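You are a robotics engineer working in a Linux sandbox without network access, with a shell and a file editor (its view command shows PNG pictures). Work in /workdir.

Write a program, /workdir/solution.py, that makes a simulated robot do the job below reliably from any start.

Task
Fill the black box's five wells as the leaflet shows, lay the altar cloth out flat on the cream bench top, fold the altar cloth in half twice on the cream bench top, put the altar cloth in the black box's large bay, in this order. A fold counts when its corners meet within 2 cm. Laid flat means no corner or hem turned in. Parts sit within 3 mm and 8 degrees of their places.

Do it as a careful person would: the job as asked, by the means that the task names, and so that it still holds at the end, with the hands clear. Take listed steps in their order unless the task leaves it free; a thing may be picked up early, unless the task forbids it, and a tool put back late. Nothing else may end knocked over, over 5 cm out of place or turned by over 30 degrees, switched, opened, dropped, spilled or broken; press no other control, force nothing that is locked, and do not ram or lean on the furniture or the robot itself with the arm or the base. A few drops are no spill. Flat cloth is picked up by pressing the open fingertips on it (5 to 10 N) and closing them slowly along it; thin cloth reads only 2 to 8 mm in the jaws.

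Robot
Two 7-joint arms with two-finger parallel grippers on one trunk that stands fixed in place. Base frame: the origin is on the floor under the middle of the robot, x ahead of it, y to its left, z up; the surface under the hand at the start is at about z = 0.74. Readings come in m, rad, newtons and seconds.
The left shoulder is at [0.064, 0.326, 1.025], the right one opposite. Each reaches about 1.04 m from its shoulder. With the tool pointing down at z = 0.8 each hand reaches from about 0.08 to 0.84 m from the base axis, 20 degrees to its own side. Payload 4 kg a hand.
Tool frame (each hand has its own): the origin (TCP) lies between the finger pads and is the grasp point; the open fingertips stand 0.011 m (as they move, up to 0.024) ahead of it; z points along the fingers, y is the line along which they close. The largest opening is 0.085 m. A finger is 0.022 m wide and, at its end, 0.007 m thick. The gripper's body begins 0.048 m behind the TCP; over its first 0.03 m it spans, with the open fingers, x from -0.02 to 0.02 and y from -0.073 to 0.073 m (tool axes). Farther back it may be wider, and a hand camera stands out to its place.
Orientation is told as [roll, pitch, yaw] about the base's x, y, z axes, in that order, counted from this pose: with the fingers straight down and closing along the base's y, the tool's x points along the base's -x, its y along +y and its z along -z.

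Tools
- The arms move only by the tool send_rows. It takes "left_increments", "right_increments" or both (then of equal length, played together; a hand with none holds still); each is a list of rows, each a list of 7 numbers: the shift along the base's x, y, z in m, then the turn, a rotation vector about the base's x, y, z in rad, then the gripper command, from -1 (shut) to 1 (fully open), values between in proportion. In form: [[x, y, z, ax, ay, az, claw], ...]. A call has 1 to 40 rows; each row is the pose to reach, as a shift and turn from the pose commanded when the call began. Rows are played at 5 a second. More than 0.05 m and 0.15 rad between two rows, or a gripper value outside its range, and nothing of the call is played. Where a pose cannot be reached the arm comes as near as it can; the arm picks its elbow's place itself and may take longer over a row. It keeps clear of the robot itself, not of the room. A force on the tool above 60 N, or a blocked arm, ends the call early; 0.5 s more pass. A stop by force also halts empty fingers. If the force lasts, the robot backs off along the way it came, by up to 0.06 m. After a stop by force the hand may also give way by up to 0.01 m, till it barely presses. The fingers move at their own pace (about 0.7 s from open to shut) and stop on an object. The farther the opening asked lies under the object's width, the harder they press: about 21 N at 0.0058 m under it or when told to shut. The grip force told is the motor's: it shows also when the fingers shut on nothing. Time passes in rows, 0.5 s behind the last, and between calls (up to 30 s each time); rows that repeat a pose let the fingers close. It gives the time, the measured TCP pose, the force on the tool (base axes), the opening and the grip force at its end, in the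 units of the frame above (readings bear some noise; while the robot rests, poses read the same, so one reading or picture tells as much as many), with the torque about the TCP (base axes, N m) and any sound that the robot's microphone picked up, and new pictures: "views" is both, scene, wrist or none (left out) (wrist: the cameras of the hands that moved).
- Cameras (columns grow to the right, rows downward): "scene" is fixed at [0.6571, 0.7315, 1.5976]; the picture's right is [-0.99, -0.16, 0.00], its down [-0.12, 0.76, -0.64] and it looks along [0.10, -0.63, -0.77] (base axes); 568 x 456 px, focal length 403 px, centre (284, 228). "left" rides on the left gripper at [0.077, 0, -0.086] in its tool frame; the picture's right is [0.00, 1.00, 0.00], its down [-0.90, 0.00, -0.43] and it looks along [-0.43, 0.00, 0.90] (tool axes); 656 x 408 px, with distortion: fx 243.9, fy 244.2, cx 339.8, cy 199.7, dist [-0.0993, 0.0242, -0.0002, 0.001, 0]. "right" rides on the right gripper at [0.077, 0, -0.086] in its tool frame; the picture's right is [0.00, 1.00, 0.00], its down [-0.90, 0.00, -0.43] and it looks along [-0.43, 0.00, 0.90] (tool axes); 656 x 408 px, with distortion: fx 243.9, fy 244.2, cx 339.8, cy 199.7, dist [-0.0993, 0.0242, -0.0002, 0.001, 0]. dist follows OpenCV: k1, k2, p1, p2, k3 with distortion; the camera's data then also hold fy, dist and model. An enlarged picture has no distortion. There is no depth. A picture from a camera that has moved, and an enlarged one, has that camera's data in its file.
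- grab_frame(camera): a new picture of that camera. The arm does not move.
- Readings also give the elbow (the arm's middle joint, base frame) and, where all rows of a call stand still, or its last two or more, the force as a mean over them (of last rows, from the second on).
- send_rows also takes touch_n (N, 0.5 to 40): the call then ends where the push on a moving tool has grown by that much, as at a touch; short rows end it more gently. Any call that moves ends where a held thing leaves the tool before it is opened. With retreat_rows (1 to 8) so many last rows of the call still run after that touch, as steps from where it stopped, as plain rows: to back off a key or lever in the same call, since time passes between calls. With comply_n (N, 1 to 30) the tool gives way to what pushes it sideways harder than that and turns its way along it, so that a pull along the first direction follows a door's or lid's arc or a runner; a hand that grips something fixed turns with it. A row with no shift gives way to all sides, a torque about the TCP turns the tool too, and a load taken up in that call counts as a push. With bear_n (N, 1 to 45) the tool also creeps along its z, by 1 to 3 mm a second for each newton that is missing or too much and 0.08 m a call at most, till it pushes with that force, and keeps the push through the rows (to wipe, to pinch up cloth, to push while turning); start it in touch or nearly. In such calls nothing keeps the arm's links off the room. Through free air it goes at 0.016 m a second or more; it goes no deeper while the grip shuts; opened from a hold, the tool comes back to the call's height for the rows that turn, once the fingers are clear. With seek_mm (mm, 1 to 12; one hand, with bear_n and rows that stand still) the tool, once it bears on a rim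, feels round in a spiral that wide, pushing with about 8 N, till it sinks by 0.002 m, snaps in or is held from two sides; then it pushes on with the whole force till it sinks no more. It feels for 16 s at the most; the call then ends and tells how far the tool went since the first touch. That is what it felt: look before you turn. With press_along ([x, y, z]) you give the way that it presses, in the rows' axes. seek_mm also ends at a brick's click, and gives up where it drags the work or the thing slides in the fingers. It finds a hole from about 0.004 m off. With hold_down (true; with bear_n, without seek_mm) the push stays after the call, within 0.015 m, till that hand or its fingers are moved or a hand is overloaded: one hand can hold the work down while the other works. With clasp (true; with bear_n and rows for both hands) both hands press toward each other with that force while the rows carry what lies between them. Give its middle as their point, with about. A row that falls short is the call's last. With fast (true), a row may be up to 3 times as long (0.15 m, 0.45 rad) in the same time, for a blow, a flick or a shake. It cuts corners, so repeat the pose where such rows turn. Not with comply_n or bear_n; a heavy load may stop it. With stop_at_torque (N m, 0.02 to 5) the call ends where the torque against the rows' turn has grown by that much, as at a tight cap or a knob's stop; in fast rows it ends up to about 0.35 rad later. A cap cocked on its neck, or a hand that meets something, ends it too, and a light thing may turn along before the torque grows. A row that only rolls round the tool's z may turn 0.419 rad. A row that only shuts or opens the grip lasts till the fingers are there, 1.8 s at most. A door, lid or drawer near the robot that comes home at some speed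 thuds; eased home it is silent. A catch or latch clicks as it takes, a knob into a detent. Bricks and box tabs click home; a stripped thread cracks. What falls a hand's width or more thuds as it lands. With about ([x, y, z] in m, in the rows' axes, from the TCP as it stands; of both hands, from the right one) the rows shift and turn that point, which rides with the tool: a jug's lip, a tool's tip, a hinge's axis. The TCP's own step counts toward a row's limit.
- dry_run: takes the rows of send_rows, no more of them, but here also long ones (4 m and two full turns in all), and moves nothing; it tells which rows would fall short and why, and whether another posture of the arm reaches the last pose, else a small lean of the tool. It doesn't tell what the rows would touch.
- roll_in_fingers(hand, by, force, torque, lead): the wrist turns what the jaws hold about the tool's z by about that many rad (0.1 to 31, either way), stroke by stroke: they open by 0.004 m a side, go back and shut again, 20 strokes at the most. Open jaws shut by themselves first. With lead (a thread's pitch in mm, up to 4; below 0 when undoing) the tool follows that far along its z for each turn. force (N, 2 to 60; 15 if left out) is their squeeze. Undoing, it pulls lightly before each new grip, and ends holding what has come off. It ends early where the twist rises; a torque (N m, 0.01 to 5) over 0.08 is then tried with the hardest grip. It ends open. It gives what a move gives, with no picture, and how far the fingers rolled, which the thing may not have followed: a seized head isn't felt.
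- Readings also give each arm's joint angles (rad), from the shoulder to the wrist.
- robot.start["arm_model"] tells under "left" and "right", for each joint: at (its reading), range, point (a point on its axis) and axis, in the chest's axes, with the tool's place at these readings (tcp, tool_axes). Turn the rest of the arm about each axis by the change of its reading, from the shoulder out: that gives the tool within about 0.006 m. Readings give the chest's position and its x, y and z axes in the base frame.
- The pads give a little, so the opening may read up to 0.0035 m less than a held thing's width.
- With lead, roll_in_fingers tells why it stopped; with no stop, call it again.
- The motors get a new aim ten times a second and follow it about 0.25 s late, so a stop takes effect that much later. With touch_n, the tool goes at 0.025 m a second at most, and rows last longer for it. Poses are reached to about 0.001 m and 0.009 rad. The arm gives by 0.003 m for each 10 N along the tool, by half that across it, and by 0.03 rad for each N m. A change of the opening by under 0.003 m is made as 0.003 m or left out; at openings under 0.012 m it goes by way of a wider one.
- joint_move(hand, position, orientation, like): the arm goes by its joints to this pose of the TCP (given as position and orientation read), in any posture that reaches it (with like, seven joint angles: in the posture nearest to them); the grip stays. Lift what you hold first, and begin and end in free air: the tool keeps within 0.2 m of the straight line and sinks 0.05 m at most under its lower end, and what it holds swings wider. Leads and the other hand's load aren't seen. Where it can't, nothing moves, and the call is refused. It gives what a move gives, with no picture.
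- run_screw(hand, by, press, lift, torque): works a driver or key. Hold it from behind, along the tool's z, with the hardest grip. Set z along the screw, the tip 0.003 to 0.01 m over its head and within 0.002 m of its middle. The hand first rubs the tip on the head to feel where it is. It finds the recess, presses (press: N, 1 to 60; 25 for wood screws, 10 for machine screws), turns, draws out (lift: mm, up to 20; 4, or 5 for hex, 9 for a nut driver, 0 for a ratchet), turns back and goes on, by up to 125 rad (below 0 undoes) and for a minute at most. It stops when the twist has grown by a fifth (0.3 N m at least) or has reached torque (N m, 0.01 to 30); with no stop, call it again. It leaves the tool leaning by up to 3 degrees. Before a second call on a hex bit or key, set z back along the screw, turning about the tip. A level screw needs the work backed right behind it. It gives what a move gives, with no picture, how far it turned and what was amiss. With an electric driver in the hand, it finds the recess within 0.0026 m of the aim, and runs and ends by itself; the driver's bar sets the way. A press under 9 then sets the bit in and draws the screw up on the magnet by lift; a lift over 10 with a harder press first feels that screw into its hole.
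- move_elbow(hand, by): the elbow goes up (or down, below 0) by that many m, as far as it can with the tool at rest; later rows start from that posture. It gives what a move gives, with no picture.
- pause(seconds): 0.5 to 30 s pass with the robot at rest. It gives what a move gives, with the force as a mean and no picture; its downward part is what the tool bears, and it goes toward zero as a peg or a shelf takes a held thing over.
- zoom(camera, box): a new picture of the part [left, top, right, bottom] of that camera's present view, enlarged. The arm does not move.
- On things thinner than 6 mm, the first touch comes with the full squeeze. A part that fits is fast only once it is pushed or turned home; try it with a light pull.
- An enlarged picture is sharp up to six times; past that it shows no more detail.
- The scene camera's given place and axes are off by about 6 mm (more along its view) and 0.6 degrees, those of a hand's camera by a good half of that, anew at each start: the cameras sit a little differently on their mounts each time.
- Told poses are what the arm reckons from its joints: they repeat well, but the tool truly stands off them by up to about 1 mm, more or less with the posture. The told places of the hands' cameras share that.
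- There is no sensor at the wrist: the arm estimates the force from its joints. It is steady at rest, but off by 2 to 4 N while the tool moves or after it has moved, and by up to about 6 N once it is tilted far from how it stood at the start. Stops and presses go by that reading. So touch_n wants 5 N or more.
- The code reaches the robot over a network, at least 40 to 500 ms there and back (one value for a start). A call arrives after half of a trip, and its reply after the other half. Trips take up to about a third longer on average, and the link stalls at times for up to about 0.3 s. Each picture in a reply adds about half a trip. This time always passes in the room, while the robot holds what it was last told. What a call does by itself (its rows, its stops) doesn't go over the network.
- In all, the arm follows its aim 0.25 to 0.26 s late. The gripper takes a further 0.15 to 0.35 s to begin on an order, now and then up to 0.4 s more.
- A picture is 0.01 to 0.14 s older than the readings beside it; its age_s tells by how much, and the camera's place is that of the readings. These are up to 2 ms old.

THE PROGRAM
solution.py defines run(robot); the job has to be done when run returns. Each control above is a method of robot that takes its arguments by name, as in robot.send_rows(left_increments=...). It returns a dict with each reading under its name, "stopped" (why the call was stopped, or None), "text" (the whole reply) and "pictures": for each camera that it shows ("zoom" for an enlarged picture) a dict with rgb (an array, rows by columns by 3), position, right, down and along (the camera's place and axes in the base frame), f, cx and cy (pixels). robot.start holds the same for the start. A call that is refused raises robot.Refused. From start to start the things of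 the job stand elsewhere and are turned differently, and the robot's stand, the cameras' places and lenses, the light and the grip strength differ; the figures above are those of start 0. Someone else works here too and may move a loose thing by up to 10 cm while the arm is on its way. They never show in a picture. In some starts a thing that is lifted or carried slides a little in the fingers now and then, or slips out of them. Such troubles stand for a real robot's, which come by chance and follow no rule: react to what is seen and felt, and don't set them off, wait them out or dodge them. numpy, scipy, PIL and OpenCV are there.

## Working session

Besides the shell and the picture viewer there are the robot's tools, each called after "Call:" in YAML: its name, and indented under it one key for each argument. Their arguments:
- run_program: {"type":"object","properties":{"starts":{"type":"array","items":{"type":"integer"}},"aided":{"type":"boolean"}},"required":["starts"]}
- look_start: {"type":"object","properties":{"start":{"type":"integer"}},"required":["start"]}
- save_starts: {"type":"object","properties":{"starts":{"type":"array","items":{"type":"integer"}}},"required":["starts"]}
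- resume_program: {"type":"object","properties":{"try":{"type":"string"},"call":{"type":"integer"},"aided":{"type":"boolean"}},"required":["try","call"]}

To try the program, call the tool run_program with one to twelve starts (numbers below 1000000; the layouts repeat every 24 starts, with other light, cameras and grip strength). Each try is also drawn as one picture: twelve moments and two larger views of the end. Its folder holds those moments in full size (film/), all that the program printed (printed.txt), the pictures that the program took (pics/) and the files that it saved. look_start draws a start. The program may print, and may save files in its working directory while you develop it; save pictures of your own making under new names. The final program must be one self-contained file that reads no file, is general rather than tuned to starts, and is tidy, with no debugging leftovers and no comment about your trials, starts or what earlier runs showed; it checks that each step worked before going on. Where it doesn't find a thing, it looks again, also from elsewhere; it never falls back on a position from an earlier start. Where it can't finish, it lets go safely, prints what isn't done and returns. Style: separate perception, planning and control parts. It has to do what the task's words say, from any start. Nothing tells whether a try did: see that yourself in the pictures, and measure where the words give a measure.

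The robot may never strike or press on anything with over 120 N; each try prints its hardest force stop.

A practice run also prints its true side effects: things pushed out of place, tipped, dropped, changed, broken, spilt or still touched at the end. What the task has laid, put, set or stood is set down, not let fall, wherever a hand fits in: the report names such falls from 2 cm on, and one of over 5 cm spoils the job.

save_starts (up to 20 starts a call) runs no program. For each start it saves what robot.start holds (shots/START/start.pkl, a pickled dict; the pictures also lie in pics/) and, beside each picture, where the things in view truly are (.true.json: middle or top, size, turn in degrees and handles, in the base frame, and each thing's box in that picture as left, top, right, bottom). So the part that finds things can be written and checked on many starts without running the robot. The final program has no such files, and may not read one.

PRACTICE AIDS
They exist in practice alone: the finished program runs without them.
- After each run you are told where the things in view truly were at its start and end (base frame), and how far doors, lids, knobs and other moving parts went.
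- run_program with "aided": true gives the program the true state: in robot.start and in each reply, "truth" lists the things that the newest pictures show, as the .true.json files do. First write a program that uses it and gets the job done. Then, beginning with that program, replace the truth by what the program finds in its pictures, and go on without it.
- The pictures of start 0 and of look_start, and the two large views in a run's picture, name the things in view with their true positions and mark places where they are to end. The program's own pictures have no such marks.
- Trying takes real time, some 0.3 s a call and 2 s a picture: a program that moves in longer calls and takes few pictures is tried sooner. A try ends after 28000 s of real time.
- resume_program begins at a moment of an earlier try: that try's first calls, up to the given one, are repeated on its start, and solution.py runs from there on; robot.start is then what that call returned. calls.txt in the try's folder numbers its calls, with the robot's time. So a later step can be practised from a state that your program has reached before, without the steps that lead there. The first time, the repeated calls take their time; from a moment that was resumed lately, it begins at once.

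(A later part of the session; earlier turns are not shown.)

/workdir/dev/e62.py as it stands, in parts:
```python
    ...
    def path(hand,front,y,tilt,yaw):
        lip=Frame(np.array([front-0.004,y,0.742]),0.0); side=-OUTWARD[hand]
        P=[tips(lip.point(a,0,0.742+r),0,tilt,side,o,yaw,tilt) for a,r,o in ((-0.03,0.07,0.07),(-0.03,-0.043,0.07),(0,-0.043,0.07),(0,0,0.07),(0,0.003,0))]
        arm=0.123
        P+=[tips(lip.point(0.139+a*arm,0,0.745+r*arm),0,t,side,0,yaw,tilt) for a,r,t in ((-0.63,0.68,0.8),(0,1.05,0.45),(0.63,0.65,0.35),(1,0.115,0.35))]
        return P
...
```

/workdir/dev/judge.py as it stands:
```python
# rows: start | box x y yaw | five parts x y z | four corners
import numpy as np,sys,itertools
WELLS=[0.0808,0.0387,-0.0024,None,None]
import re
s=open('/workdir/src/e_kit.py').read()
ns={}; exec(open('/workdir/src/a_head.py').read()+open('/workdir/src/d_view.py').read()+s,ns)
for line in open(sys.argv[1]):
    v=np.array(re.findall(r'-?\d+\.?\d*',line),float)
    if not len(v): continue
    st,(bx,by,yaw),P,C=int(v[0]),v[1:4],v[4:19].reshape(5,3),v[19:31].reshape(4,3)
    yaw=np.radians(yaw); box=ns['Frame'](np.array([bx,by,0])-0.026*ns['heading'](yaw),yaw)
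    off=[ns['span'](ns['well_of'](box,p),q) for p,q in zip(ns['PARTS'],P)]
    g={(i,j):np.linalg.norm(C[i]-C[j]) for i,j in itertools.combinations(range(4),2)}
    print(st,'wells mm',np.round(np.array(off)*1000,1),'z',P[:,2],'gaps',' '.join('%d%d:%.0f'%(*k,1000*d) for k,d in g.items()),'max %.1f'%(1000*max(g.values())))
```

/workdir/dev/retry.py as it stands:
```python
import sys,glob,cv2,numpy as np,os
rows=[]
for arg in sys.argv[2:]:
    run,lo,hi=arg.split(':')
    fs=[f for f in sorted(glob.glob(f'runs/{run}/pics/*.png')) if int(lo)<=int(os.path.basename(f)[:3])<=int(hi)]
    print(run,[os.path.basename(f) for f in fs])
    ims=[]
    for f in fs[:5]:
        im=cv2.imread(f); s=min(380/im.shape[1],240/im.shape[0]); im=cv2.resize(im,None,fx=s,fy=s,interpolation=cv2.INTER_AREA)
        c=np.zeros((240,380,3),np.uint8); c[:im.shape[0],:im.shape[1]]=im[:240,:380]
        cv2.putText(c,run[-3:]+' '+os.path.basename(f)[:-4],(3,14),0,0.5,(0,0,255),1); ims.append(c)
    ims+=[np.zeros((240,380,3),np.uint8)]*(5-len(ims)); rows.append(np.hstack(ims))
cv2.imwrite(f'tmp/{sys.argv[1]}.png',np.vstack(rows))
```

```bash
cd /workdir && python3 dev/retry.py a 125_start315:77:105 125_start323:12:34 125_start315:30:61 124_start304:0:0 && python3 - <<'E'
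import glob,os
print(sorted(os.path.basename(f) for f in glob.glob('/workdir/runs/124_start304/pics/*.png'))[:16])
E
```

```text
125_start315 ['077_right.png', '079_zoom.png', '089_right.png', '092_zoom.png', '098_right.png', '105_right.png']
125_start323 ['012_right.png', '015_zoom.png', '025_right.png', '028_zoom.png', '034_right.png']
125_start315 ['030_zoom.png', '036_right.png', '042_right.png', '044_right.png', '047_right.png', '061_right.png']
124_start304 ['000_left.png', '000_right.png', '000_scene.png']
['000_left.png', '000_right.png', '000_scene.png', '006_right.png', '009_right.png', '012_right.png', '015_zoom.png', '021_right.png', '028_right.png', '031_zoom.png', '032_right.png', '035_right.png', '038_zoom.png', '045_right.png', '052_right.png', '054_zoom.png']
```

View /workdir/tmp/a.png

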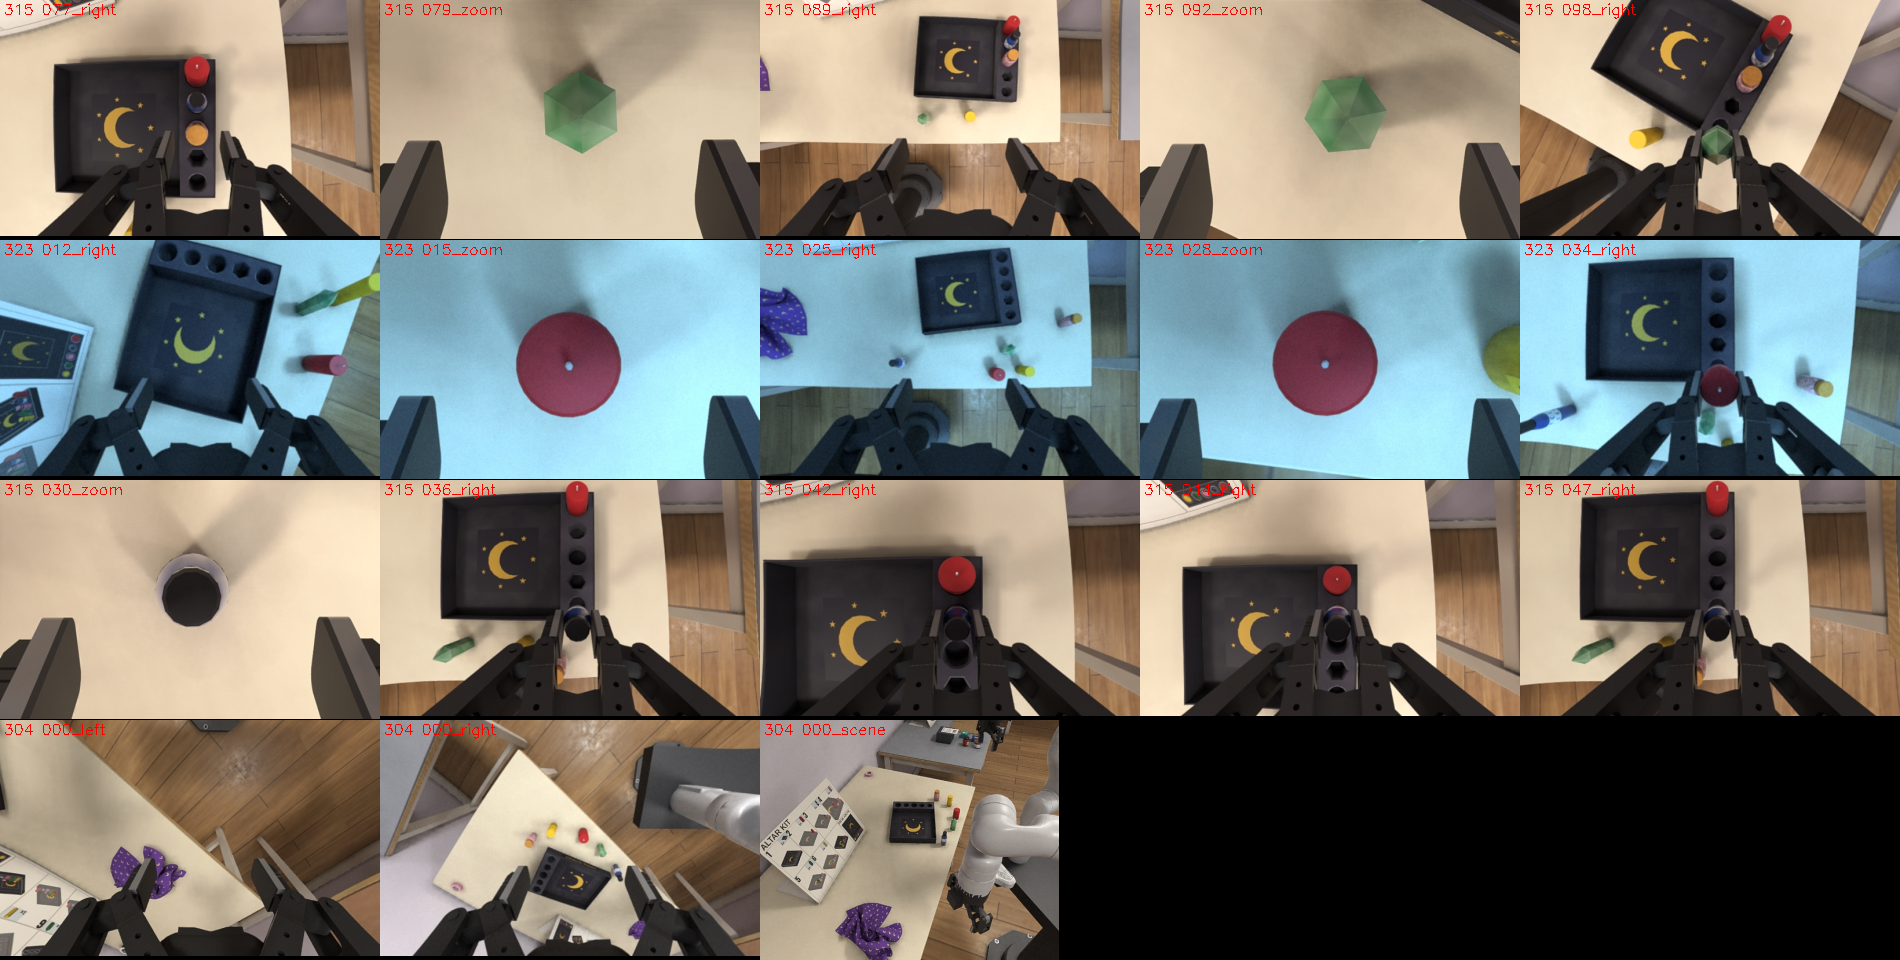

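```bash
cd /workdir && ls runs | sed 's/.*start//' | sort -n | uniq | tail -5; ls shots | sort -n | tail -3
```

```text
319
320
321
322
323
21
22
23
```

Call:
run_program:
  starts: [5406,5407,5408,5409,5410,5411,5412,5413,5414,5415]

```text
start 5406: the program ran to its end; ended at 473 s after 251 calls; force stops 0; side effects: none; picture: runs/126_start5406/film.png
truly, at the start (base frame, m): altar kit box middle [0.712, -0.288, 0.757], turned -88.0 degrees; votive candle middle [0.562, -0.375, 0.769], turned -106.0 degrees; moon oil bottle middle [0.551, -0.239, 0.779], turned -92.0 degrees; rose salt jar middle [0.647, -0.486, 0.771], turned -102.0 degrees; jade point middle [0.563, -0.319, 0.776], turned -70.0 degrees; incense tube middle [0.564, -0.458, 0.772], turned -87.0 degrees; altar cloth middle [0.677, 0.299, 0.761], its own corners [[0.578, 0.373, 0.742], [0.596, 0.225, 0.741], [0.648, 0.178, 0.741], [0.799, 0.33, 0.741]], 33% lying open; cream bench top top [0.85, 0.0, 0.74], turned 180.0 degrees; black box's large bay top [0.711, -0.262, 0.744], turned -178.0 degrees
truly, at the end (base frame, m): altar kit box middle [0.719, -0.279, 0.757], turned -92.0 degrees; votive candle middle [0.796, -0.386, 0.781], turned -159.0 degrees; moon oil bottle middle [0.755, -0.384, 0.791], turned -98.0 degrees; rose salt jar middle [0.713, -0.384, 0.783], turned -124.0 degrees; jade point middle [0.673, -0.382, 0.788], turned -62.0 degrees; incense tube middle [0.633, -0.381, 0.784], turned -86.0 degrees; altar cloth middle [0.72, -0.249, 0.748], its own corners [[0.652, -0.324, 0.747], [0.651, -0.327, 0.748], [0.649, -0.321, 0.753], [0.652, -0.327, 0.745]], 26% lying open; cream bench top top [0.85, 0.0, 0.74], turned 180.0 degrees; black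 box's large bay top [0.719, -0.253, 0.744], turned 178.0 degrees
The job is done.

start 5407: the program ran to its end; ended at 424 s after 209 calls; force stops 0; side effects: none; picture: runs/126_start5407/film.png
truly, at the start (base frame, m): altar kit box middle [0.762, -0.365, 0.757], turned -92.0 degrees; votive candle middle [0.607, -0.236, 0.769], turned -114.0 degrees; moon oil bottle middle [0.603, -0.174, 0.779], turned -65.0 degrees; rose salt jar middle [0.603, -0.451, 0.771], turned -118.0 degrees; jade point middle [0.657, -0.18, 0.776], turned -36.0 degrees; incense tube middle [0.592, -0.318, 0.772], turned -56.0 degrees; altar cloth middle [0.727, 0.349, 0.761], its own corners [[0.628, 0.423, 0.742], [0.646, 0.276, 0.741], [0.698, 0.228, 0.741], [0.849, 0.38, 0.741]], 33% lying open; cream bench top top [0.9, 0.05, 0.74], turned -180.0 degrees; black box's large bay top [0.762, -0.339, 0.744], turned 178.0 degrees
truly, at the end (base frame, m): altar kit box middle [0.767, -0.366, 0.757], turned -92.0 degrees; votive candle middle [0.843, -0.475, 0.781], turned -154.0 degrees; moon oil bottle middle [0.801, -0.473, 0.791], turned -63.0 degrees; rose salt jar middle [0.761, -0.47, 0.783], turned -118.0 degrees; jade point middle [0.72, -0.469, 0.788], turned -63.0 degrees; incense tube middle [0.68, -0.468, 0.784], turned -56.0 degrees; altar cloth middle [0.759, -0.34, 0.748], its own corners [[0.694, -0.419, 0.747], [0.693, -0.418, 0.748], [0.692, -0.411, 0.752], [0.695, -0.422, 0.745]], 26% lying open; cream bench top top [0.9, 0.05, 0.74], turned -180.0 degrees; black box's large bay top [0.768, -0.34, 0.744], turned 178.0 degrees
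The job is done.

start 5408: the program ran to its end; ended at 394 s after 192 calls; force stops 0; side effects: none; picture: runs/126_start5408/film.png
truly, at the start (base frame, m): altar kit box middle [0.735, -0.328, 0.757], turned -110.0 degrees; votive candle middle [0.531, -0.289, 0.769], turned -89.0 degrees; moon oil bottle middle [0.663, -0.066, 0.779], turned -89.0 degrees; rose salt jar middle [0.534, -0.389, 0.771], turned -90.0 degrees; jade point middle [0.549, -0.215, 0.776], turned -67.0 degrees; incense tube middle [0.543, -0.345, 0.772], turned -92.0 degrees; altar cloth middle [0.677, 0.399, 0.761], its own corners [[0.578, 0.473, 0.742], [0.596, 0.325, 0.741], [0.648, 0.278, 0.741], [0.799, 0.43, 0.741]], 33% lying open; cream bench top top [0.85, 0.1, 0.74], turned 180.0 degrees; black box's large bay top [0.743, -0.303, 0.744], turned 160.0 degrees
truly, at the end (base frame, m): altar kit box middle [0.731, -0.329, 0.757], turned -110.0 degrees; votive candle middle [0.771, -0.455, 0.781], turned -89.0 degrees; moon oil bottle middle [0.732, -0.441, 0.791], turned -89.0 degrees; rose salt jar middle [0.693, -0.427, 0.783], turned -162.0 degrees; jade point middle [0.654, -0.413, 0.788], turned -80.0 degrees; incense tube middle [0.617, -0.399, 0.784], turned -93.0 degrees; altar cloth middle [0.736, -0.302, 0.748], its own corners [[0.644, -0.349, 0.747], [0.648, -0.354, 0.747], [0.646, -0.344, 0.754], [0.642, -0.353, 0.745]], 27% lying open; cream bench top top [0.85, 0.1, 0.74], turned 180.0 degrees; black box's large bay top [0.74, -0.304, 0.744], turned 160.0 degrees
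The job is done.

start 5409: the program ran to its end; ended at 454 s after 204 calls; force stops 0; side effects: none; picture: runs/126_start5409/film.png
truly, at the start (base frame, m): altar kit box middle [0.701, -0.363, 0.757], turned -89.0 degrees; votive candle middle [0.539, -0.362, 0.769], turned -97.0 degrees; moon oil bottle middle [0.569, -0.167, 0.779], turned -83.0 degrees; rose salt jar middle [0.67, -0.577, 0.771], turned -113.0 degrees; jade point middle [0.536, -0.31, 0.776], turned -61.0 degrees; incense tube middle [0.542, -0.476, 0.772], turned -73.0 degrees; altar cloth middle [0.677, 0.299, 0.761], its own corners [[0.578, 0.373, 0.742], [0.596, 0.225, 0.741], [0.648, 0.178, 0.741], [0.799, 0.33, 0.741]], 33% lying open; cream bench top top [0.85, 0.0, 0.74], turned 180.0 degrees; black box's large bay top [0.701, -0.337, 0.744], turned -179.0 degrees
truly, at the end (base frame, m): altar kit box middle [0.702, -0.361, 0.757], turned -89.0 degrees; votive candle middle [0.784, -0.466, 0.781], turned -147.0 degrees; moon oil bottle middle [0.741, -0.466, 0.791], turned -83.0 degrees; rose salt jar middle [0.701, -0.466, 0.783], turned -114.0 degrees; jade point middle [0.659, -0.467, 0.788], turned -59.0 degrees; incense tube middle [0.621, -0.467, 0.784], turned -73.0 degrees; altar cloth middle [0.7, -0.334, 0.748], its own corners [[0.636, -0.414, 0.747], [0.636, -0.418, 0.748], [0.634, -0.409, 0.751], [0.639, -0.417, 0.745]], 27% lying open; cream bench top top [0.85, 0.0, 0.74], turned 180.0 degrees; black box's large bay top [0.701, -0.335, 0.744], turned -179.0 degrees
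The job is done.

start 5410: the program ran to its end; ended at 354 s after 188 calls; force stops 0; side effects: none; picture: runs/126_start5410/film.png
truly, at the start (base frame, m): altar kit box middle [0.745, -0.335, 0.757], turned -88.0 degrees; votive candle middle [0.596, -0.27, 0.769], turned -90.0 degrees; moon oil bottle middle [0.611, -0.131, 0.779], turned -124.0 degrees; rose salt jar middle [0.709, -0.553, 0.771], turned -118.0 degrees; jade point middle [0.716, -0.137, 0.776], turned -77.0 degrees; incense tube middle [0.576, -0.345, 0.772], turned -81.0 degrees; altar cloth middle [0.727, 0.349, 0.761], its own corners [[0.628, 0.423, 0.742], [0.646, 0.275, 0.741], [0.698, 0.228, 0.741], [0.849, 0.38, 0.741]], 33% lying open; cream bench top top [0.9, 0.05, 0.74], turned 180.0 degrees; black box's large bay top [0.744, -0.309, 0.744], turned -178.0 degrees
truly, at the end (base frame, m): altar kit box middle [0.745, -0.335, 0.757], turned -88.0 degrees; votive candle middle [0.831, -0.437, 0.781], turned -80.0 degrees; moon oil bottle middle [0.789, -0.438, 0.791], turned -124.0 degrees; rose salt jar middle [0.747, -0.44, 0.783], turned -118.0 degrees; jade point middle [0.706, -0.442, 0.788], turned -58.0 degrees; incense tube middle [0.667, -0.443, 0.784], turned -80.0 degrees; altar cloth middle [0.742, -0.308, 0.748], its own corners [[0.67, -0.384, 0.747], [0.676, -0.389, 0.747], [0.675, -0.386, 0.753], [0.67, -0.384, 0.745]], 27% lying open; cream bench top top [0.9, 0.05, 0.74], turned 180.0 degrees; black box's large bay top [0.744, -0.309, 0.744], turned -178.0 degrees
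The job is done.

start 5411: the program ran to its end; ended at 329 s after 174 calls; force stops 0; side effects: none; picture: runs/126_start5411/film.png
truly, at the start (base frame, m): altar kit box middle [0.762, -0.319, 0.757], turned -83.0 degrees; votive candle middle [0.548, -0.337, 0.769], turned -104.0 degrees; moon oil bottle middle [0.566, -0.14, 0.779], turned -123.0 degrees; rose salt jar middle [0.679, -0.601, 0.771], turned -96.0 degrees; jade point middle [0.598, -0.425, 0.776], turned -93.0 degrees; incense tube middle [0.544, -0.468, 0.772], turned -76.0 degrees; altar cloth middle [0.677, 0.299, 0.761], its own corners [[0.578, 0.373, 0.742], [0.596, 0.225, 0.741], [0.648, 0.178, 0.741], [0.799, 0.33, 0.741]], 33% lying open; cream bench top top [0.85, 0.0, 0.74], turned 180.0 degrees; black box's large bay top [0.76, -0.293, 0.744], turned -173.0 degrees
truly, at the end (base frame, m): altar kit box middle [0.763, -0.32, 0.757], turned -83.0 degrees; votive candle middle [0.856, -0.415, 0.781], turned -103.0 degrees; moon oil bottle middle [0.814, -0.42, 0.791], turned -122.0 degrees; rose salt jar middle [0.774, -0.425, 0.783], turned -96.0 degrees; jade point middle [0.732, -0.429, 0.788], turned -53.0 degrees; incense tube middle [0.694, -0.433, 0.784], turned -73.0 degrees; altar cloth middle [0.752, -0.298, 0.748], its own corners [[0.691, -0.382, 0.747], [0.696, -0.384, 0.747], [0.69, -0.37, 0.751], [0.689, -0.385, 0.745]], 27% lying open; cream bench top top [0.85, 0.0, 0.74], turned 180.0 degrees; black box's large bay top [0.76, -0.294, 0.744], turned -173.0 degrees
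The job is done.

start 5412: the program ran to its end; ended at 419 s after 200 calls; force stops 0; side effects: none; picture: runs/126_start5412/film.png
truly, at the start (base frame, m): altar kit box middle [0.708, -0.308, 0.757], turned -96.0 degrees; votive candle middle [0.548, -0.38, 0.769], turned -100.0 degrees; moon oil bottle middle [0.54, -0.161, 0.779], turned -94.0 degrees; rose salt jar middle [0.545, -0.505, 0.771], turned -97.0 degrees; jade point middle [0.548, -0.328, 0.776], turned -66.0 degrees; incense tube middle [0.619, -0.515, 0.772], turned -119.0 degrees; altar cloth middle [0.677, 0.299, 0.761], its own corners [[0.578, 0.373, 0.742], [0.596, 0.225, 0.741], [0.648, 0.178, 0.741], [0.799, 0.33, 0.741]], 33% lying open; cream bench top top [0.85, 0.0, 0.74], turned 180.0 degrees; black box's large bay top [0.711, -0.282, 0.744], turned 174.0 degrees
truly, at the end (base frame, m): altar kit box middle [0.71, -0.311, 0.757], turned -95.0 degrees; votive candle middle [0.781, -0.424, 0.781], turned -150.0 degrees; moon oil bottle middle [0.739, -0.42, 0.791], turned -93.0 degrees; rose salt jar middle [0.698, -0.416, 0.783], turned -97.0 degrees; jade point middle [0.657, -0.412, 0.788], turned -65.0 degrees; incense tube middle [0.618, -0.408, 0.784], turned -120.0 degrees; altar cloth middle [0.709, -0.283, 0.747], its own corners [[0.636, -0.353, 0.747], [0.638, -0.358, 0.747], [0.635, -0.35, 0.753], [0.635, -0.356, 0.745]], 27% lying open; cream bench top top [0.85, 0.0, 0.74], turned 180.0 degrees; black box's large bay top [0.712, -0.286, 0.744], turned 175.0 degrees
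The job is done.

start 5413: the program ran to its end; ended at 342 s after 185 calls; force stops 0; side effects: none; picture: runs/126_start5413/film.png
truly, at the start (base frame, m): altar kit box middle [0.752, -0.389, 0.757], turned -93.0 degrees; votive candle middle [0.594, -0.416, 0.769], turned -94.0 degrees; moon oil bottle middle [0.585, -0.33, 0.779], turned -83.0 degrees; rose salt jar middle [0.549, -0.539, 0.771], turned -105.0 degrees; jade point middle [0.651, -0.203, 0.776], turned -63.0 degrees; incense tube middle [0.542, -0.44, 0.772], turned -104.0 degrees; altar cloth middle [0.677, 0.299, 0.761], its own corners [[0.578, 0.373, 0.742], [0.596, 0.226, 0.741], [0.648, 0.178, 0.741], [0.799, 0.33, 0.741]], 33% lying open; cream bench top top [0.85, 0.0, 0.74], turned -180.0 degrees; black box's large bay top [0.753, -0.363, 0.744], turned 177.0 degrees
truly, at the end (base frame, m): altar kit box middle [0.752, -0.391, 0.757], turned -92.0 degrees; votive candle middle [0.83, -0.499, 0.781], turned -105.0 degrees; moon oil bottle middle [0.788, -0.497, 0.791], turned -83.0 degrees; rose salt jar middle [0.746, -0.496, 0.783], turned -105.0 degrees; jade point middle [0.705, -0.494, 0.788], turned -62.0 degrees; incense tube middle [0.667, -0.493, 0.784], turned -103.0 degrees; altar cloth middle [0.746, -0.363, 0.748], its own corners [[0.681, -0.441, 0.747], [0.683, -0.446, 0.747], [0.679, -0.436, 0.753], [0.679, -0.443, 0.745]], 27% lying open; cream bench top top [0.85, 0.0, 0.74], turned -180.0 degrees; black box's large bay top [0.753, -0.365, 0.744], turned 178.0 degrees
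The job is done.

start 5414: the program ran to its end; ended at 399 s after 176 calls; force stops 0; side effects: none; picture: runs/126_start5414/film.png
truly, at the start (base frame, m): altar kit box middle [0.767, -0.223, 0.757], turned -98.0 degrees; votive candle middle [0.586, -0.327, 0.769], turned -82.0 degrees; moon oil bottle middle [0.587, -0.146, 0.779], turned -82.0 degrees; rose salt jar middle [0.693, -0.415, 0.771], turned -111.0 degrees; jade point middle [0.6, -0.27, 0.776], turned -71.0 degrees; incense tube middle [0.718, -0.508, 0.772], turned -73.0 degrees; altar cloth middle [0.727, 0.349, 0.761], its own corners [[0.628, 0.423, 0.742], [0.646, 0.276, 0.741], [0.698, 0.228, 0.741], [0.849, 0.38, 0.741]], 33% lying open; cream bench top top [0.9, 0.05, 0.74], turned -180.0 degrees; black box's large bay top [0.771, -0.197, 0.744], turned 172.0 degrees
truly, at the end (base frame, m): altar kit box middle [0.767, -0.222, 0.757], turned -98.0 degrees; votive candle middle [0.833, -0.338, 0.781], turned -102.0 degrees; moon oil bottle middle [0.791, -0.331, 0.791], turned -82.0 degrees; rose salt jar middle [0.751, -0.325, 0.783], turned -111.0 degrees; jade point middle [0.71, -0.32, 0.788], turned -68.0 degrees; incense tube middle [0.671, -0.314, 0.784], turned -73.0 degrees; altar cloth middle [0.761, -0.194, 0.748], its own corners [[0.685, -0.263, 0.747], [0.688, -0.267, 0.747], [0.686, -0.256, 0.752], [0.685, -0.268, 0.745]], 26% lying open; cream bench top top [0.9, 0.05, 0.74], turned -180.0 degrees; black box's large bay top [0.771, -0.197, 0.744], turned 172.0 degrees
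The job is done.

start 5415: the program ran to its end; ended at 335 s after 175 calls; force stops 0; side effects: none; picture: runs/126_start5415/film.png
truly, at the start (base frame, m): altar kit box middle [0.723, -0.379, 0.757], turned -105.0 degrees; votive candle middle [0.525, -0.353, 0.769], turned -93.0 degrees; moon oil bottle middle [0.534, -0.161, 0.779], turned -62.0 degrees; rose salt jar middle [0.541, -0.54, 0.771], turned -121.0 degrees; jade point middle [0.611, -0.184, 0.776], turned -31.0 degrees; incense tube middle [0.553, -0.416, 0.772], turned -95.0 degrees; altar cloth middle [0.677, 0.299, 0.761], its own corners [[0.578, 0.373, 0.742], [0.596, 0.225, 0.741], [0.648, 0.178, 0.741], [0.799, 0.33, 0.741]], 33% lying open; cream bench top top [0.85, 0.0, 0.74], turned 180.0 degrees; black box's large bay top [0.729, -0.353, 0.744], turned 165.0 degrees
truly, at the end (base frame, m): altar kit box middle [0.722, -0.377, 0.757], turned -105.0 degrees; votive candle middle [0.773, -0.499, 0.781], turned -93.0 degrees; moon oil bottle middle [0.732, -0.489, 0.791], turned -61.0 degrees; rose salt jar middle [0.692, -0.478, 0.783], turned -121.0 degrees; jade point middle [0.653, -0.467, 0.788], turned -15.0 degrees; incense tube middle [0.615, -0.457, 0.784], turned -95.0 degrees; altar cloth middle [0.72, -0.35, 0.748], its own corners [[0.637, -0.41, 0.747], [0.639, -0.413, 0.747], [0.639, -0.402, 0.752], [0.636, -0.413, 0.745]], 27% lying open; cream bench top top [0.85, 0.0, 0.74], turned 180.0 degrees; black box's large bay top [0.728, -0.352, 0.744], turned 165.0 degrees
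The job is done.
```

```bash
cd /workdir && cat > tmp/r126.txt <<'E'
5406 0.719 -0.279 -92 0.796 -0.386 0.781 0.755 -0.384 0.791 0.713 -0.384 0.783 0.673 -0.382 0.788 0.633 -0.381 0.784 [0.652, -0.324, 0.747], [0.651, -0.327, 0.748], [0.649, -0.321, 0.753], [0.652, -0.327, 0.745]
5407 0.767 -0.366 -92 0.843 -0.475 0.781 0.801 -0.473 0.791 0.761 -0.47 0.783 0.72 -0.469 0.788 0.68 -0.468 0.784 [0.694, -0.419, 0.747], [0.693, -0.418, 0.748], [0.692, -0.411, 0.752], [0.695, -0.422, 0.745]
5408 0.731 -0.329 -110 0.771 -0.455 0.781 0.732 -0.441 0.791 0.693 -0.427 0.783 0.654 -0.413 0.788 0.617 -0.399 0.784 [0.644, -0.349, 0.747], [0.648, -0.354, 0.747], [0.646, -0.344, 0.754], [0.642, -0.353, 0.745]
5409 0.702 -0.361 -89 0.784 -0.466 0.781 0.741 -0.466 0.791 0.701 -0.466 0.783 0.659 -0.467 0.788 0.621 -0.467 0.784 [0.636, -0.414, 0.747], [0.636, -0.418, 0.748], [0.634, -0.409, 0.751], [0.639, -0.417, 0.745]
5410 0.745 -0.335 -88 0.831 -0.437 0.781 0.789 -0.438 0.791 0.747 -0.44 0.783 0.706 -0.442 0.788 0.667 -0.443 0.784 [0.67, -0.384, 0.747], [0.676, -0.389, 0.747], [0.675, -0.386, 0.753], [0.67, -0.384, 0.745]
5411 0.763 -0.32 -83 0.856 -0.415 0.781 0.814 -0.42 0.791 0.774 -0.425 0.783 0.732 -0.429 0.788 0.694 -0.433 0.784 [0.691, -0.382, 0.747], [0.696, -0.384, 0.747], [0.69, -0.37, 0.751], [0.689, -0.385, 0.745]
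5412 0.71 -0.311 -95 0.781 -0.424 0.781 0.739 -0.42 0.791 0.698 -0.416 0.783 0.657 -0.412 0.788 0.618 -0.408 0.784 [0.636, -0.353, 0.747], [0.638, -0.358, 0.747], [0.635, -0.35, 0.753], [0.635, -0.356, 0.745]
5413 0.752 -0.391 -92 0.83 -0.499 0.781 0.788 -0.497 0.791 0.746 -0.496 0.783 0.705 -0.494 0.788 0.667 -0.493 0.784 [0.681, -0.441, 0.747], [0.683, -0.446, 0.747], [0.679, -0.436, 0.753], [0.679, -0.443, 0.745]
5414 0.767 -0.222 -98 0.833 -0.338 0.781 0.791 -0.331 0.791 0.751 -0.325 0.783 0.71 -0.32 0.788 0.671 -0.314 0.784 [0.685, -0.263, 0.747], [0.688, -0.267, 0.747], [0.686, -0.256, 0.752], [0.685, -0.268, 0.745]
5415 0.722 -0.377 -105 0.773 -0.499 0.781 0.732 -0.489 0.791 0.692 -0.478 0.783 0.653 -0.467 0.788 0.615 -0.457 0.784 [0.637, -0.41, 0.747], [0.639, -0.413, 0.747], [0.639, -0.402, 0.752], [0.636, -0.413, 0.745]
E
python3 dev/judge.py tmp/r126.txt; python3 dev/stages.py 126 0 5 a; python3 dev/stages.py 126 5 10 b
for d in runs/126_start*; do echo "$d $(awk '{c=substr($4,1,1); if($4=="send_rows")c="."; printf "%s",c}' $d/calls.txt)"; done
```

```text
5406 wells mm [0.8 1.6 0.2 1.  0.1] z [0.781 0.791 0.783 0.788 0.784] gaps 01:3 02:7 03:4 12:8 13:3 23:10 max 10.4
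5407 wells mm [1.7 1.2 0.9 0.4 1. ] z [0.781 0.791 0.783 0.788 0.784] gaps 01:2 02:10 03:4 12:8 13:5 23:13 max 13.4
5408 wells mm [0.3 0.6 0.2 0.4 0.8] z [0.781 0.791 0.783 0.788 0.784] gaps 01:6 02:9 03:5 12:12 13:6 23:13 max 13.3
5409 wells mm [1.6 1.7 0.4 1.6 0.6] z [0.781 0.791 0.783 0.788 0.784] gaps 01:4 02:7 03:5 12:10 13:4 23:11 max 11.2
5410 wells mm [1.6 1.8 0.7 0.8 0.7] z [0.781 0.791 0.783 0.788 0.784] gaps 01:8 02:8 03:2 12:7 13:8 23:10 max 9.6
5411 wells mm [0.6 0.5 0.8 1.  1.3] z [0.781 0.791 0.783 0.788 0.784] gaps 01:5 02:13 03:4 12:16 13:7 23:16 max 16.2
5412 wells mm [1.4 1.1 0.8 0.7 0.9] z [0.781 0.791 0.783 0.788 0.784] gaps 01:5 02:7 03:4 12:10 13:4 23:10 max 10.4
5413 wells mm [0.9 1.  0.2 0.4 1. ] z [0.781 0.791 0.783 0.788 0.784] gaps 01:5 02:8 03:3 12:12 13:5 23:11 max 12.3
5414 wells mm [1.  0.5 1.2 0.5 0.6] z [0.781 0.791 0.783 0.788 0.784] gaps 01:5 02:9 03:5 12:12 13:4 23:14 max 13.9
5415 wells mm [0.4 0.6 0.5 0.2 0.3] z [0.781 0.791 0.783 0.788 0.784] gaps 01:4 02:10 03:4 12:12 13:4 23:13 max 13.4
tart5406 [0.32, 0.64, 0.97, 0.98, 0.95, 0.5, 0.48, 0.26, 0.26, 0.27]
tart5407 [0.33, 0.64, 0.93, 0.95, 0.96, 0.93, 0.49, 0.46, 0.25, 0.25, 0.25]
tart5408 [0.33, 0.65, 0.83, 0.96, 0.93, 0.49, 0.47, 0.48, 0.26, 0.26, 0.27]
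tart5409 [0.31, 0.65, 0.93, 0.95, 0.96, 0.94, 0.5, 0.47, 0.26, 0.26, 0.27]
tart5410 [0.33, 0.64, 0.92, 0.95, 0.97, 0.94, 0.49, 0.47, 0.25, 0.26, 0.27]
tart5411 [0.32, 0.7, 0.98, 0.99, 0.97, 0.51, 0.49, 0.27, 0.27, 0.27]
tart5412 [0.31, 0.66, 0.96, 0.97, 0.94, 0.49, 0.47, 0.25, 0.26, 0.26]
tart5413 [0.3, 0.63, 0.93, 0.94, 0.91, 0.48, 0.46, 0.24, 0.25, 0.25]
tart5414 [0.33, 0.65, 0.95, 0.96, 0.94, 0.5, 0.48, 0.25, 0.26, 0.26]
tart5415 [0.33, 0.68, 0.99, 1.01, 0.98, 0.52, 0.49, 0.27, 0.28, 0.28]
runs/126_start5406 jj.g.g.g.z....g.....g.z....g.....g.z.....j.g.z....j.g.z....j.g.z....j.g.z....j.g.z.zg.z.z.z.......j.z.z.z.......j.z....g.....g.z....g.....g.z....g.....g.gj.g.gz.d....gz.d....gz.d....gz.d....gz....gd..jj.gz.d....gz.g....gd..j.gz.g.d....gz....g..j.gzg..
runs/126_start5407 jj.g.g.g.z....g....g.g.g............g.z....g....g.z....g....g.z....g....g.g.g...........g.z....g.....g.gj.g.gz.d....gz.d....gz.d....gz.d....gz.d....gz....gd..jj.gz.d....gz.g....gd..j.gz.g.d....gz....g..j.gzg..
runs/126_start5408 jj.g.g.g.z....g...g.z....g.....g.z....g.....g.z.....j.g.z....g.....g.z....g...g.gj.g.gz.d....gz.d.....jj.gz.d....gz.d....gz....gd..jj.gz.d....gz.d....gz.g....gd..j.gz.g.d....gz....g..j.gzg.g..
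runs/126_start5409 jj.g.g.g.z....g.....g.z....g.....g.z....g.....g.z....g....g.g.g............g.z....g.....g.gj.g.gz.d....gz.d....gz.d....gz.d....gz.d....gz....gd..jj.gz.d.....jj.gz.g....gd..j.gz.g.d.....jj.gz....g..j.gzg..
runs/126_start5410 jj.g.g.g.z....g.....g.z....g.....g.z....g.....g.z....g.....g.z....g.....g.gj.g.gz.d....gz.d....gz.d....gz.d....gz.d....gz....gd..jj.gz.d.....jj.gz.g....gd..j.gz.g.d.....jj.gz....g..j.gzg..
runs/126_start5411 jj.g.g.g.z....g.....g.z....g.....g.z....g...g.z....g.....g.z....g.....g.gj.g.gz.d....gz.d....gz.d....gz.d....gz....gd..jj.gz.d.....jj.gz.g....gd..j.gz.g.d....gz....g..j.gzg..
runs/126_start5412 jj.g.g.g.z....g.....g.z....g....g.g.g...........g.z....g...g.z....g...g.g.g............g.z....g.....g.gj.g.gz.d....gz.d....gz.d....gz.d....gz....gd..jj.gz.d....gz.g....gd..j.gz.g.d....gz....g..j.gzg..
runs/126_start5413 jj.g.g.g.z....g.....g.z....g.....g.z....g...g.z....g.....g.z....g....g.g.g...........g.gj.g.gz.d....gz.d....gz.d....gz.d....gz....gd..jj.gz.d....gz.g....gd..j.gz.g.d....gz....g..j.gzg..
runs/126_start5414 jj.g.g.g.z....g.....g.z....g.....g.z....g.....g.z....g.....g.z....g.....g.gj.g.gz.d....gz.d....gz.d....gz.d....gz....gd..jj.gz.d....gz.g....gd..j.gz.g.d.....jj.gz....g..j.gzg..
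runs/126_start5415 jj.g.g.g.z....g.....g.z....g.....g.z....g.....g.z....g.....g.z....g....g.gj.g.gz.d....gz.d....gz.d....gz.d....gz....gd..jj.gz.d....gz.g....gd..j.gz.g.d.....jj.gz....g..j.gzg..
```

View /workdir/tmp/a.png

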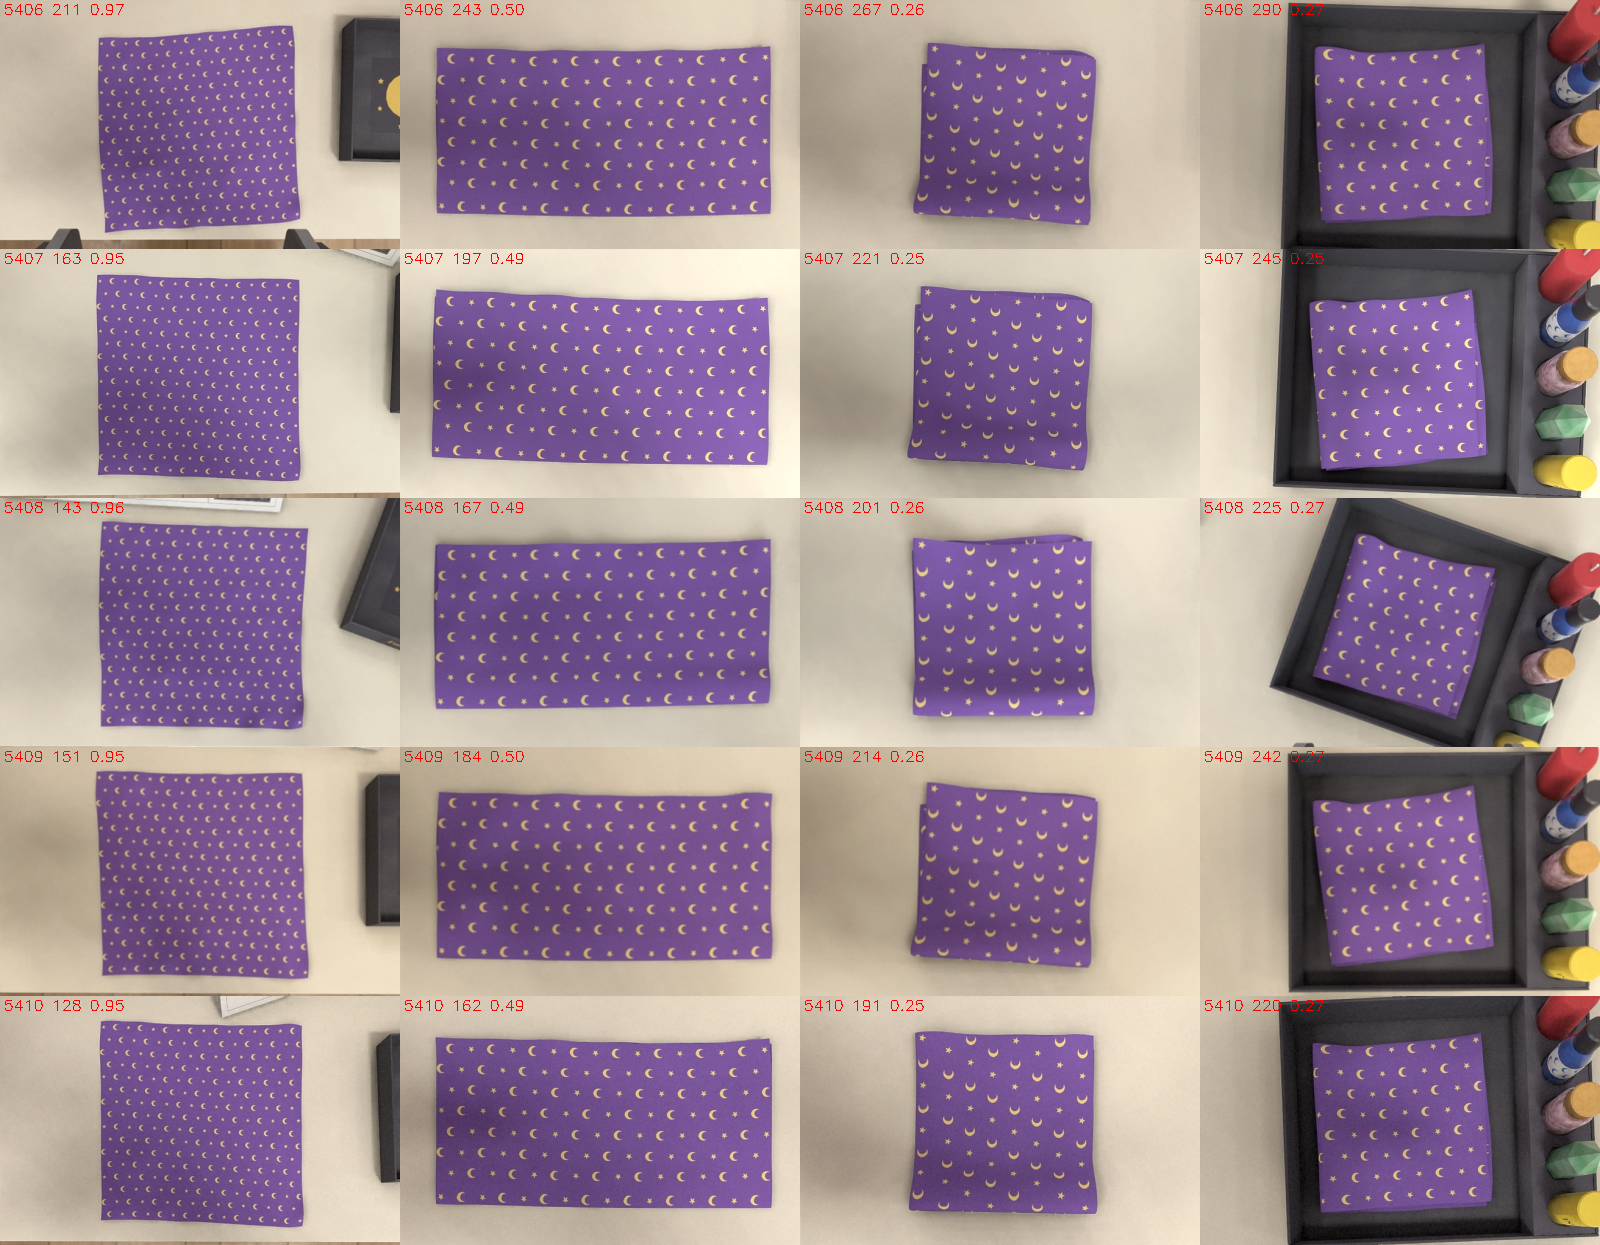

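View /workdir/tmp/b.png

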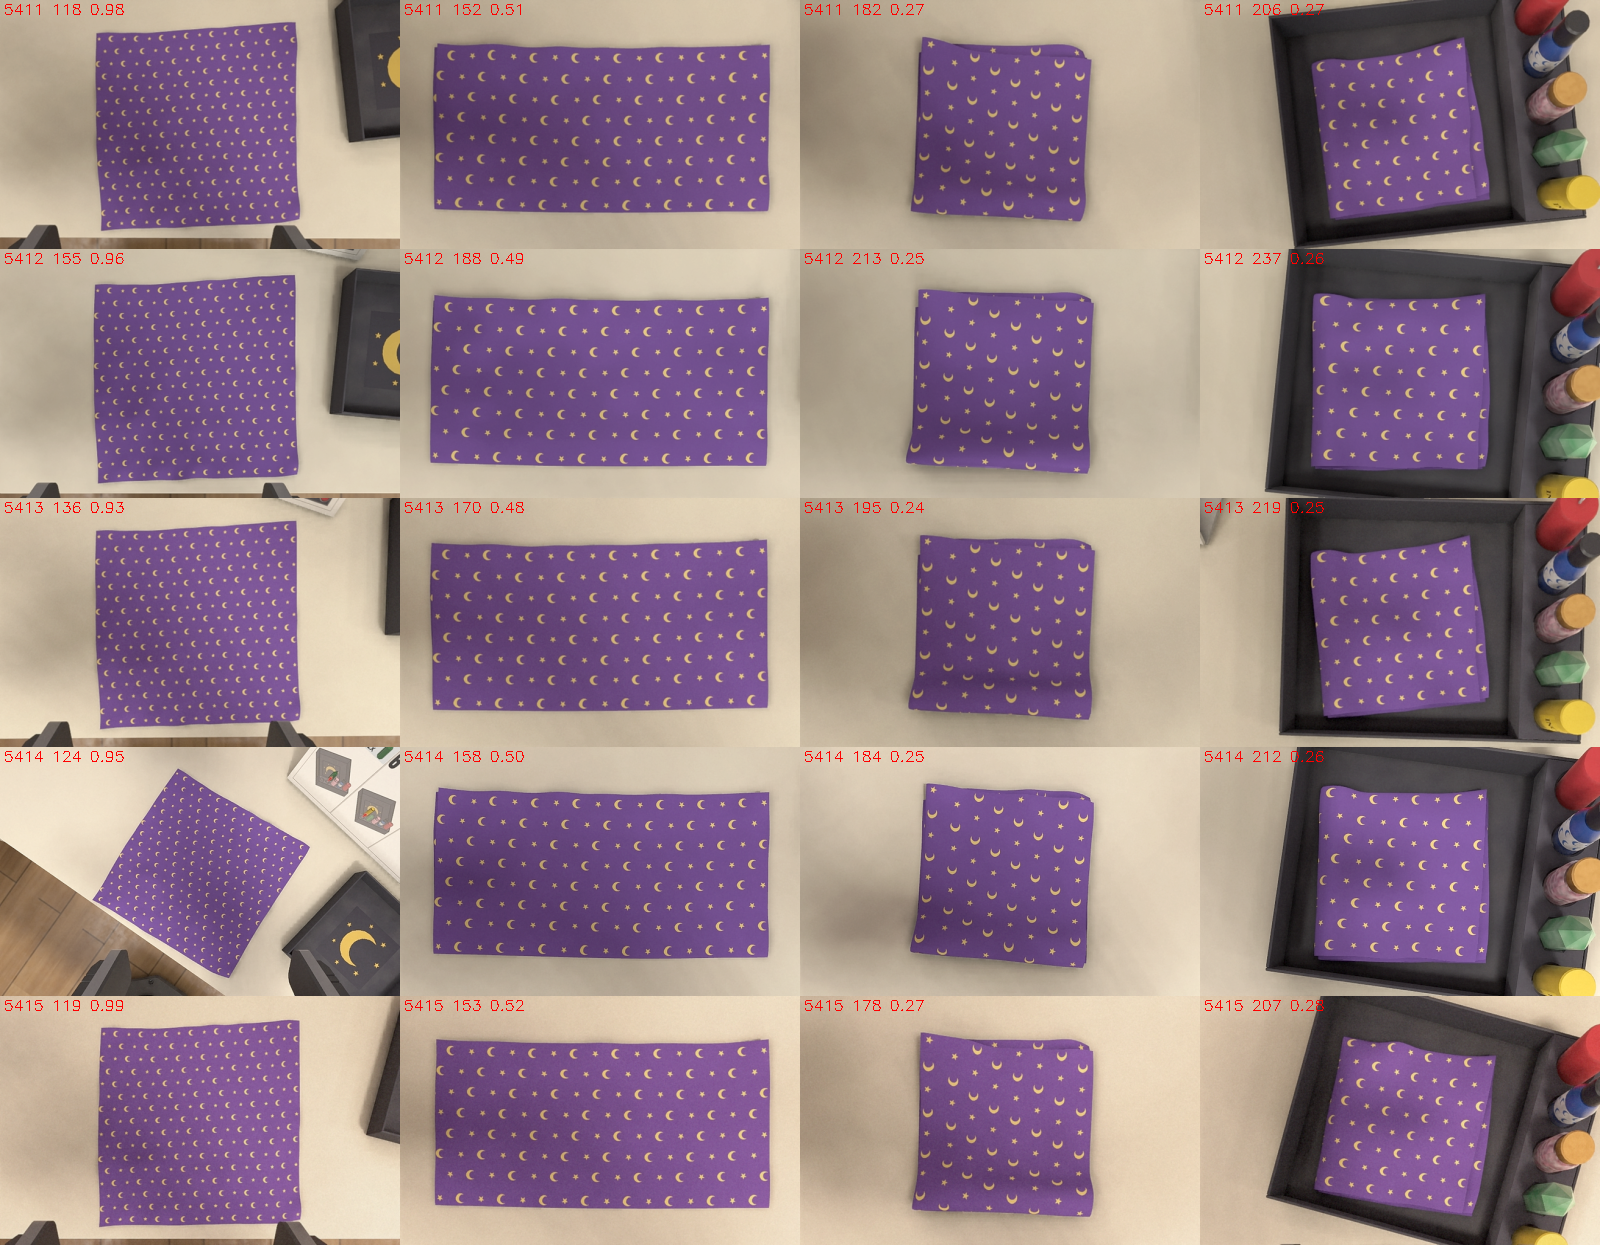

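```bash
cd /workdir && ls runs/126_start5406/pics/*.png | xargs -n1 basename | sed -n 10,45p | tr '\n' ' '; echo; sed -n 36,125p runs/126_start5406/calls.txt | awk '{printf "%s:%s %s; ",$1,$2,$4}'; echo; python3 - <<'E'
import glob,os,cv2,numpy as np
fs=[f for f in sorted(glob.glob('/workdir/runs/126_start5406/pics/*.png')) if 40<=int(os.path.basename(f)[:3])<=150][:25]
ims=[]
for f in fs:
    im=cv2.imread(f); s=min(380/im.shape[1],240/im.shape[0]); im=cv2.resize(im,None,fx=s,fy=s,interpolation=cv2.INTER_AREA)
    c=np.zeros((240,380,3),np.uint8); c[:im.shape[0],:im.shape[1]]=im[:240,:380]
    cv2.putText(c,os.path.basename(f)[:-4],(3,14),0,0.5,(0,0,255),1); ims.append(c)
while len(ims)%5: ims.append(np.zeros((240,380,3),np.uint8))
cv2.imwrite('/workdir/tmp/a.png',np.vstack([np.hstack(ims[i:i+5]) for i in range(0,len(ims),5)]))
E
```

```text
030_zoom.png 036_right.png 044_right.png 046_zoom.png 057_right.png 059_zoom.png 068_right.png 070_zoom.png 079_right.png 082_zoom.png 091_right.png 093_zoom.png 102_right.png 104_zoom.png 106_zoom.png 107_right.png 110_zoom.png 112_zoom.png 114_zoom.png 126_zoom.png 128_zoom.png 130_zoom.png 143_zoom.png 148_right.png 155_right.png 157_zoom.png 163_right.png 170_right.png 172_zoom.png 177_right.png 184_right.png 186_right.png 190_right.png 192_right.png 193_zoom.png 201_right.png 
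36:72.8 zoom; 37:75.3 send_rows; 38:77.5 send_rows; 39:79.2 send_rows; 40:80.8 send_rows; 41:81.9 send_rows; 42:84.1 joint_move; 43:85.8 send_rows; 44:85.9 grab_frame; 45:89.0 send_rows; 46:89.2 zoom; 47:90.8 send_rows; 48:92.7 send_rows; 49:94.5 send_rows; 50:95.6 send_rows; 51:97.7 joint_move; 52:99.4 send_rows; 53:99.5 grab_frame; 54:102.8 send_rows; 55:102.9 zoom; 56:104.5 send_rows; 57:106.6 send_rows; 58:108.4 send_rows; 59:109.5 send_rows; 60:111.6 joint_move; 61:114.0 send_rows; 62:114.2 grab_frame; 63:118.1 send_rows; 64:118.2 zoom; 65:120.8 send_rows; 66:122.8 send_rows; 67:124.8 send_rows; 68:125.9 send_rows; 69:128.4 joint_move; 70:130.1 send_rows; 71:130.2 grab_frame; 72:133.2 send_rows; 73:133.4 zoom; 74:135.0 send_rows; 75:137.2 send_rows; 76:139.8 send_rows; 77:140.8 send_rows; 78:143.0 joint_move; 79:145.4 send_rows; 80:145.6 grab_frame; 81:149.0 send_rows; 82:149.1 zoom; 83:151.2 send_rows; 84:151.4 zoom; 85:151.7 grab_frame; 86:154.1 send_rows; 87:154.2 zoom; 88:156.1 send_rows; 89:156.2 zoom; 90:157.3 send_rows; 91:157.5 zoom; 92:161.1 send_rows; 93:163.2 send_rows; 94:164.9 send_rows; 95:170.0 send_rows; 96:171.6 send_rows; 97:173.8 send_rows; 98:174.9 send_rows; 99:177.9 joint_move; 100:179.6 send_rows; 101:179.7 zoom; 102:181.2 send_rows; 103:181.4 zoom; 104:182.5 send_rows; 105:182.7 zoom; 106:185.4 send_rows; 107:187.4 send_rows; 108:189.2 send_rows; 109:195.6 send_rows; 110:197.7 send_rows; 111:200.1 send_rows; 112:201.2 send_rows; 113:205.9 joint_move; 114:208.5 send_rows; 115:208.6 zoom; 116:210.4 send_rows; 117:212.5 send_rows; 118:214.3 send_rows; 119:216.7 send_rows; 120:216.8 grab_frame; 121:218.4 send_rows; 122:220.0 send_rows; 123:220.8 send_rows; 124:223.8 send_rows; 125:226.0 send_rows; 
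```

View /workdir/tmp/a.png

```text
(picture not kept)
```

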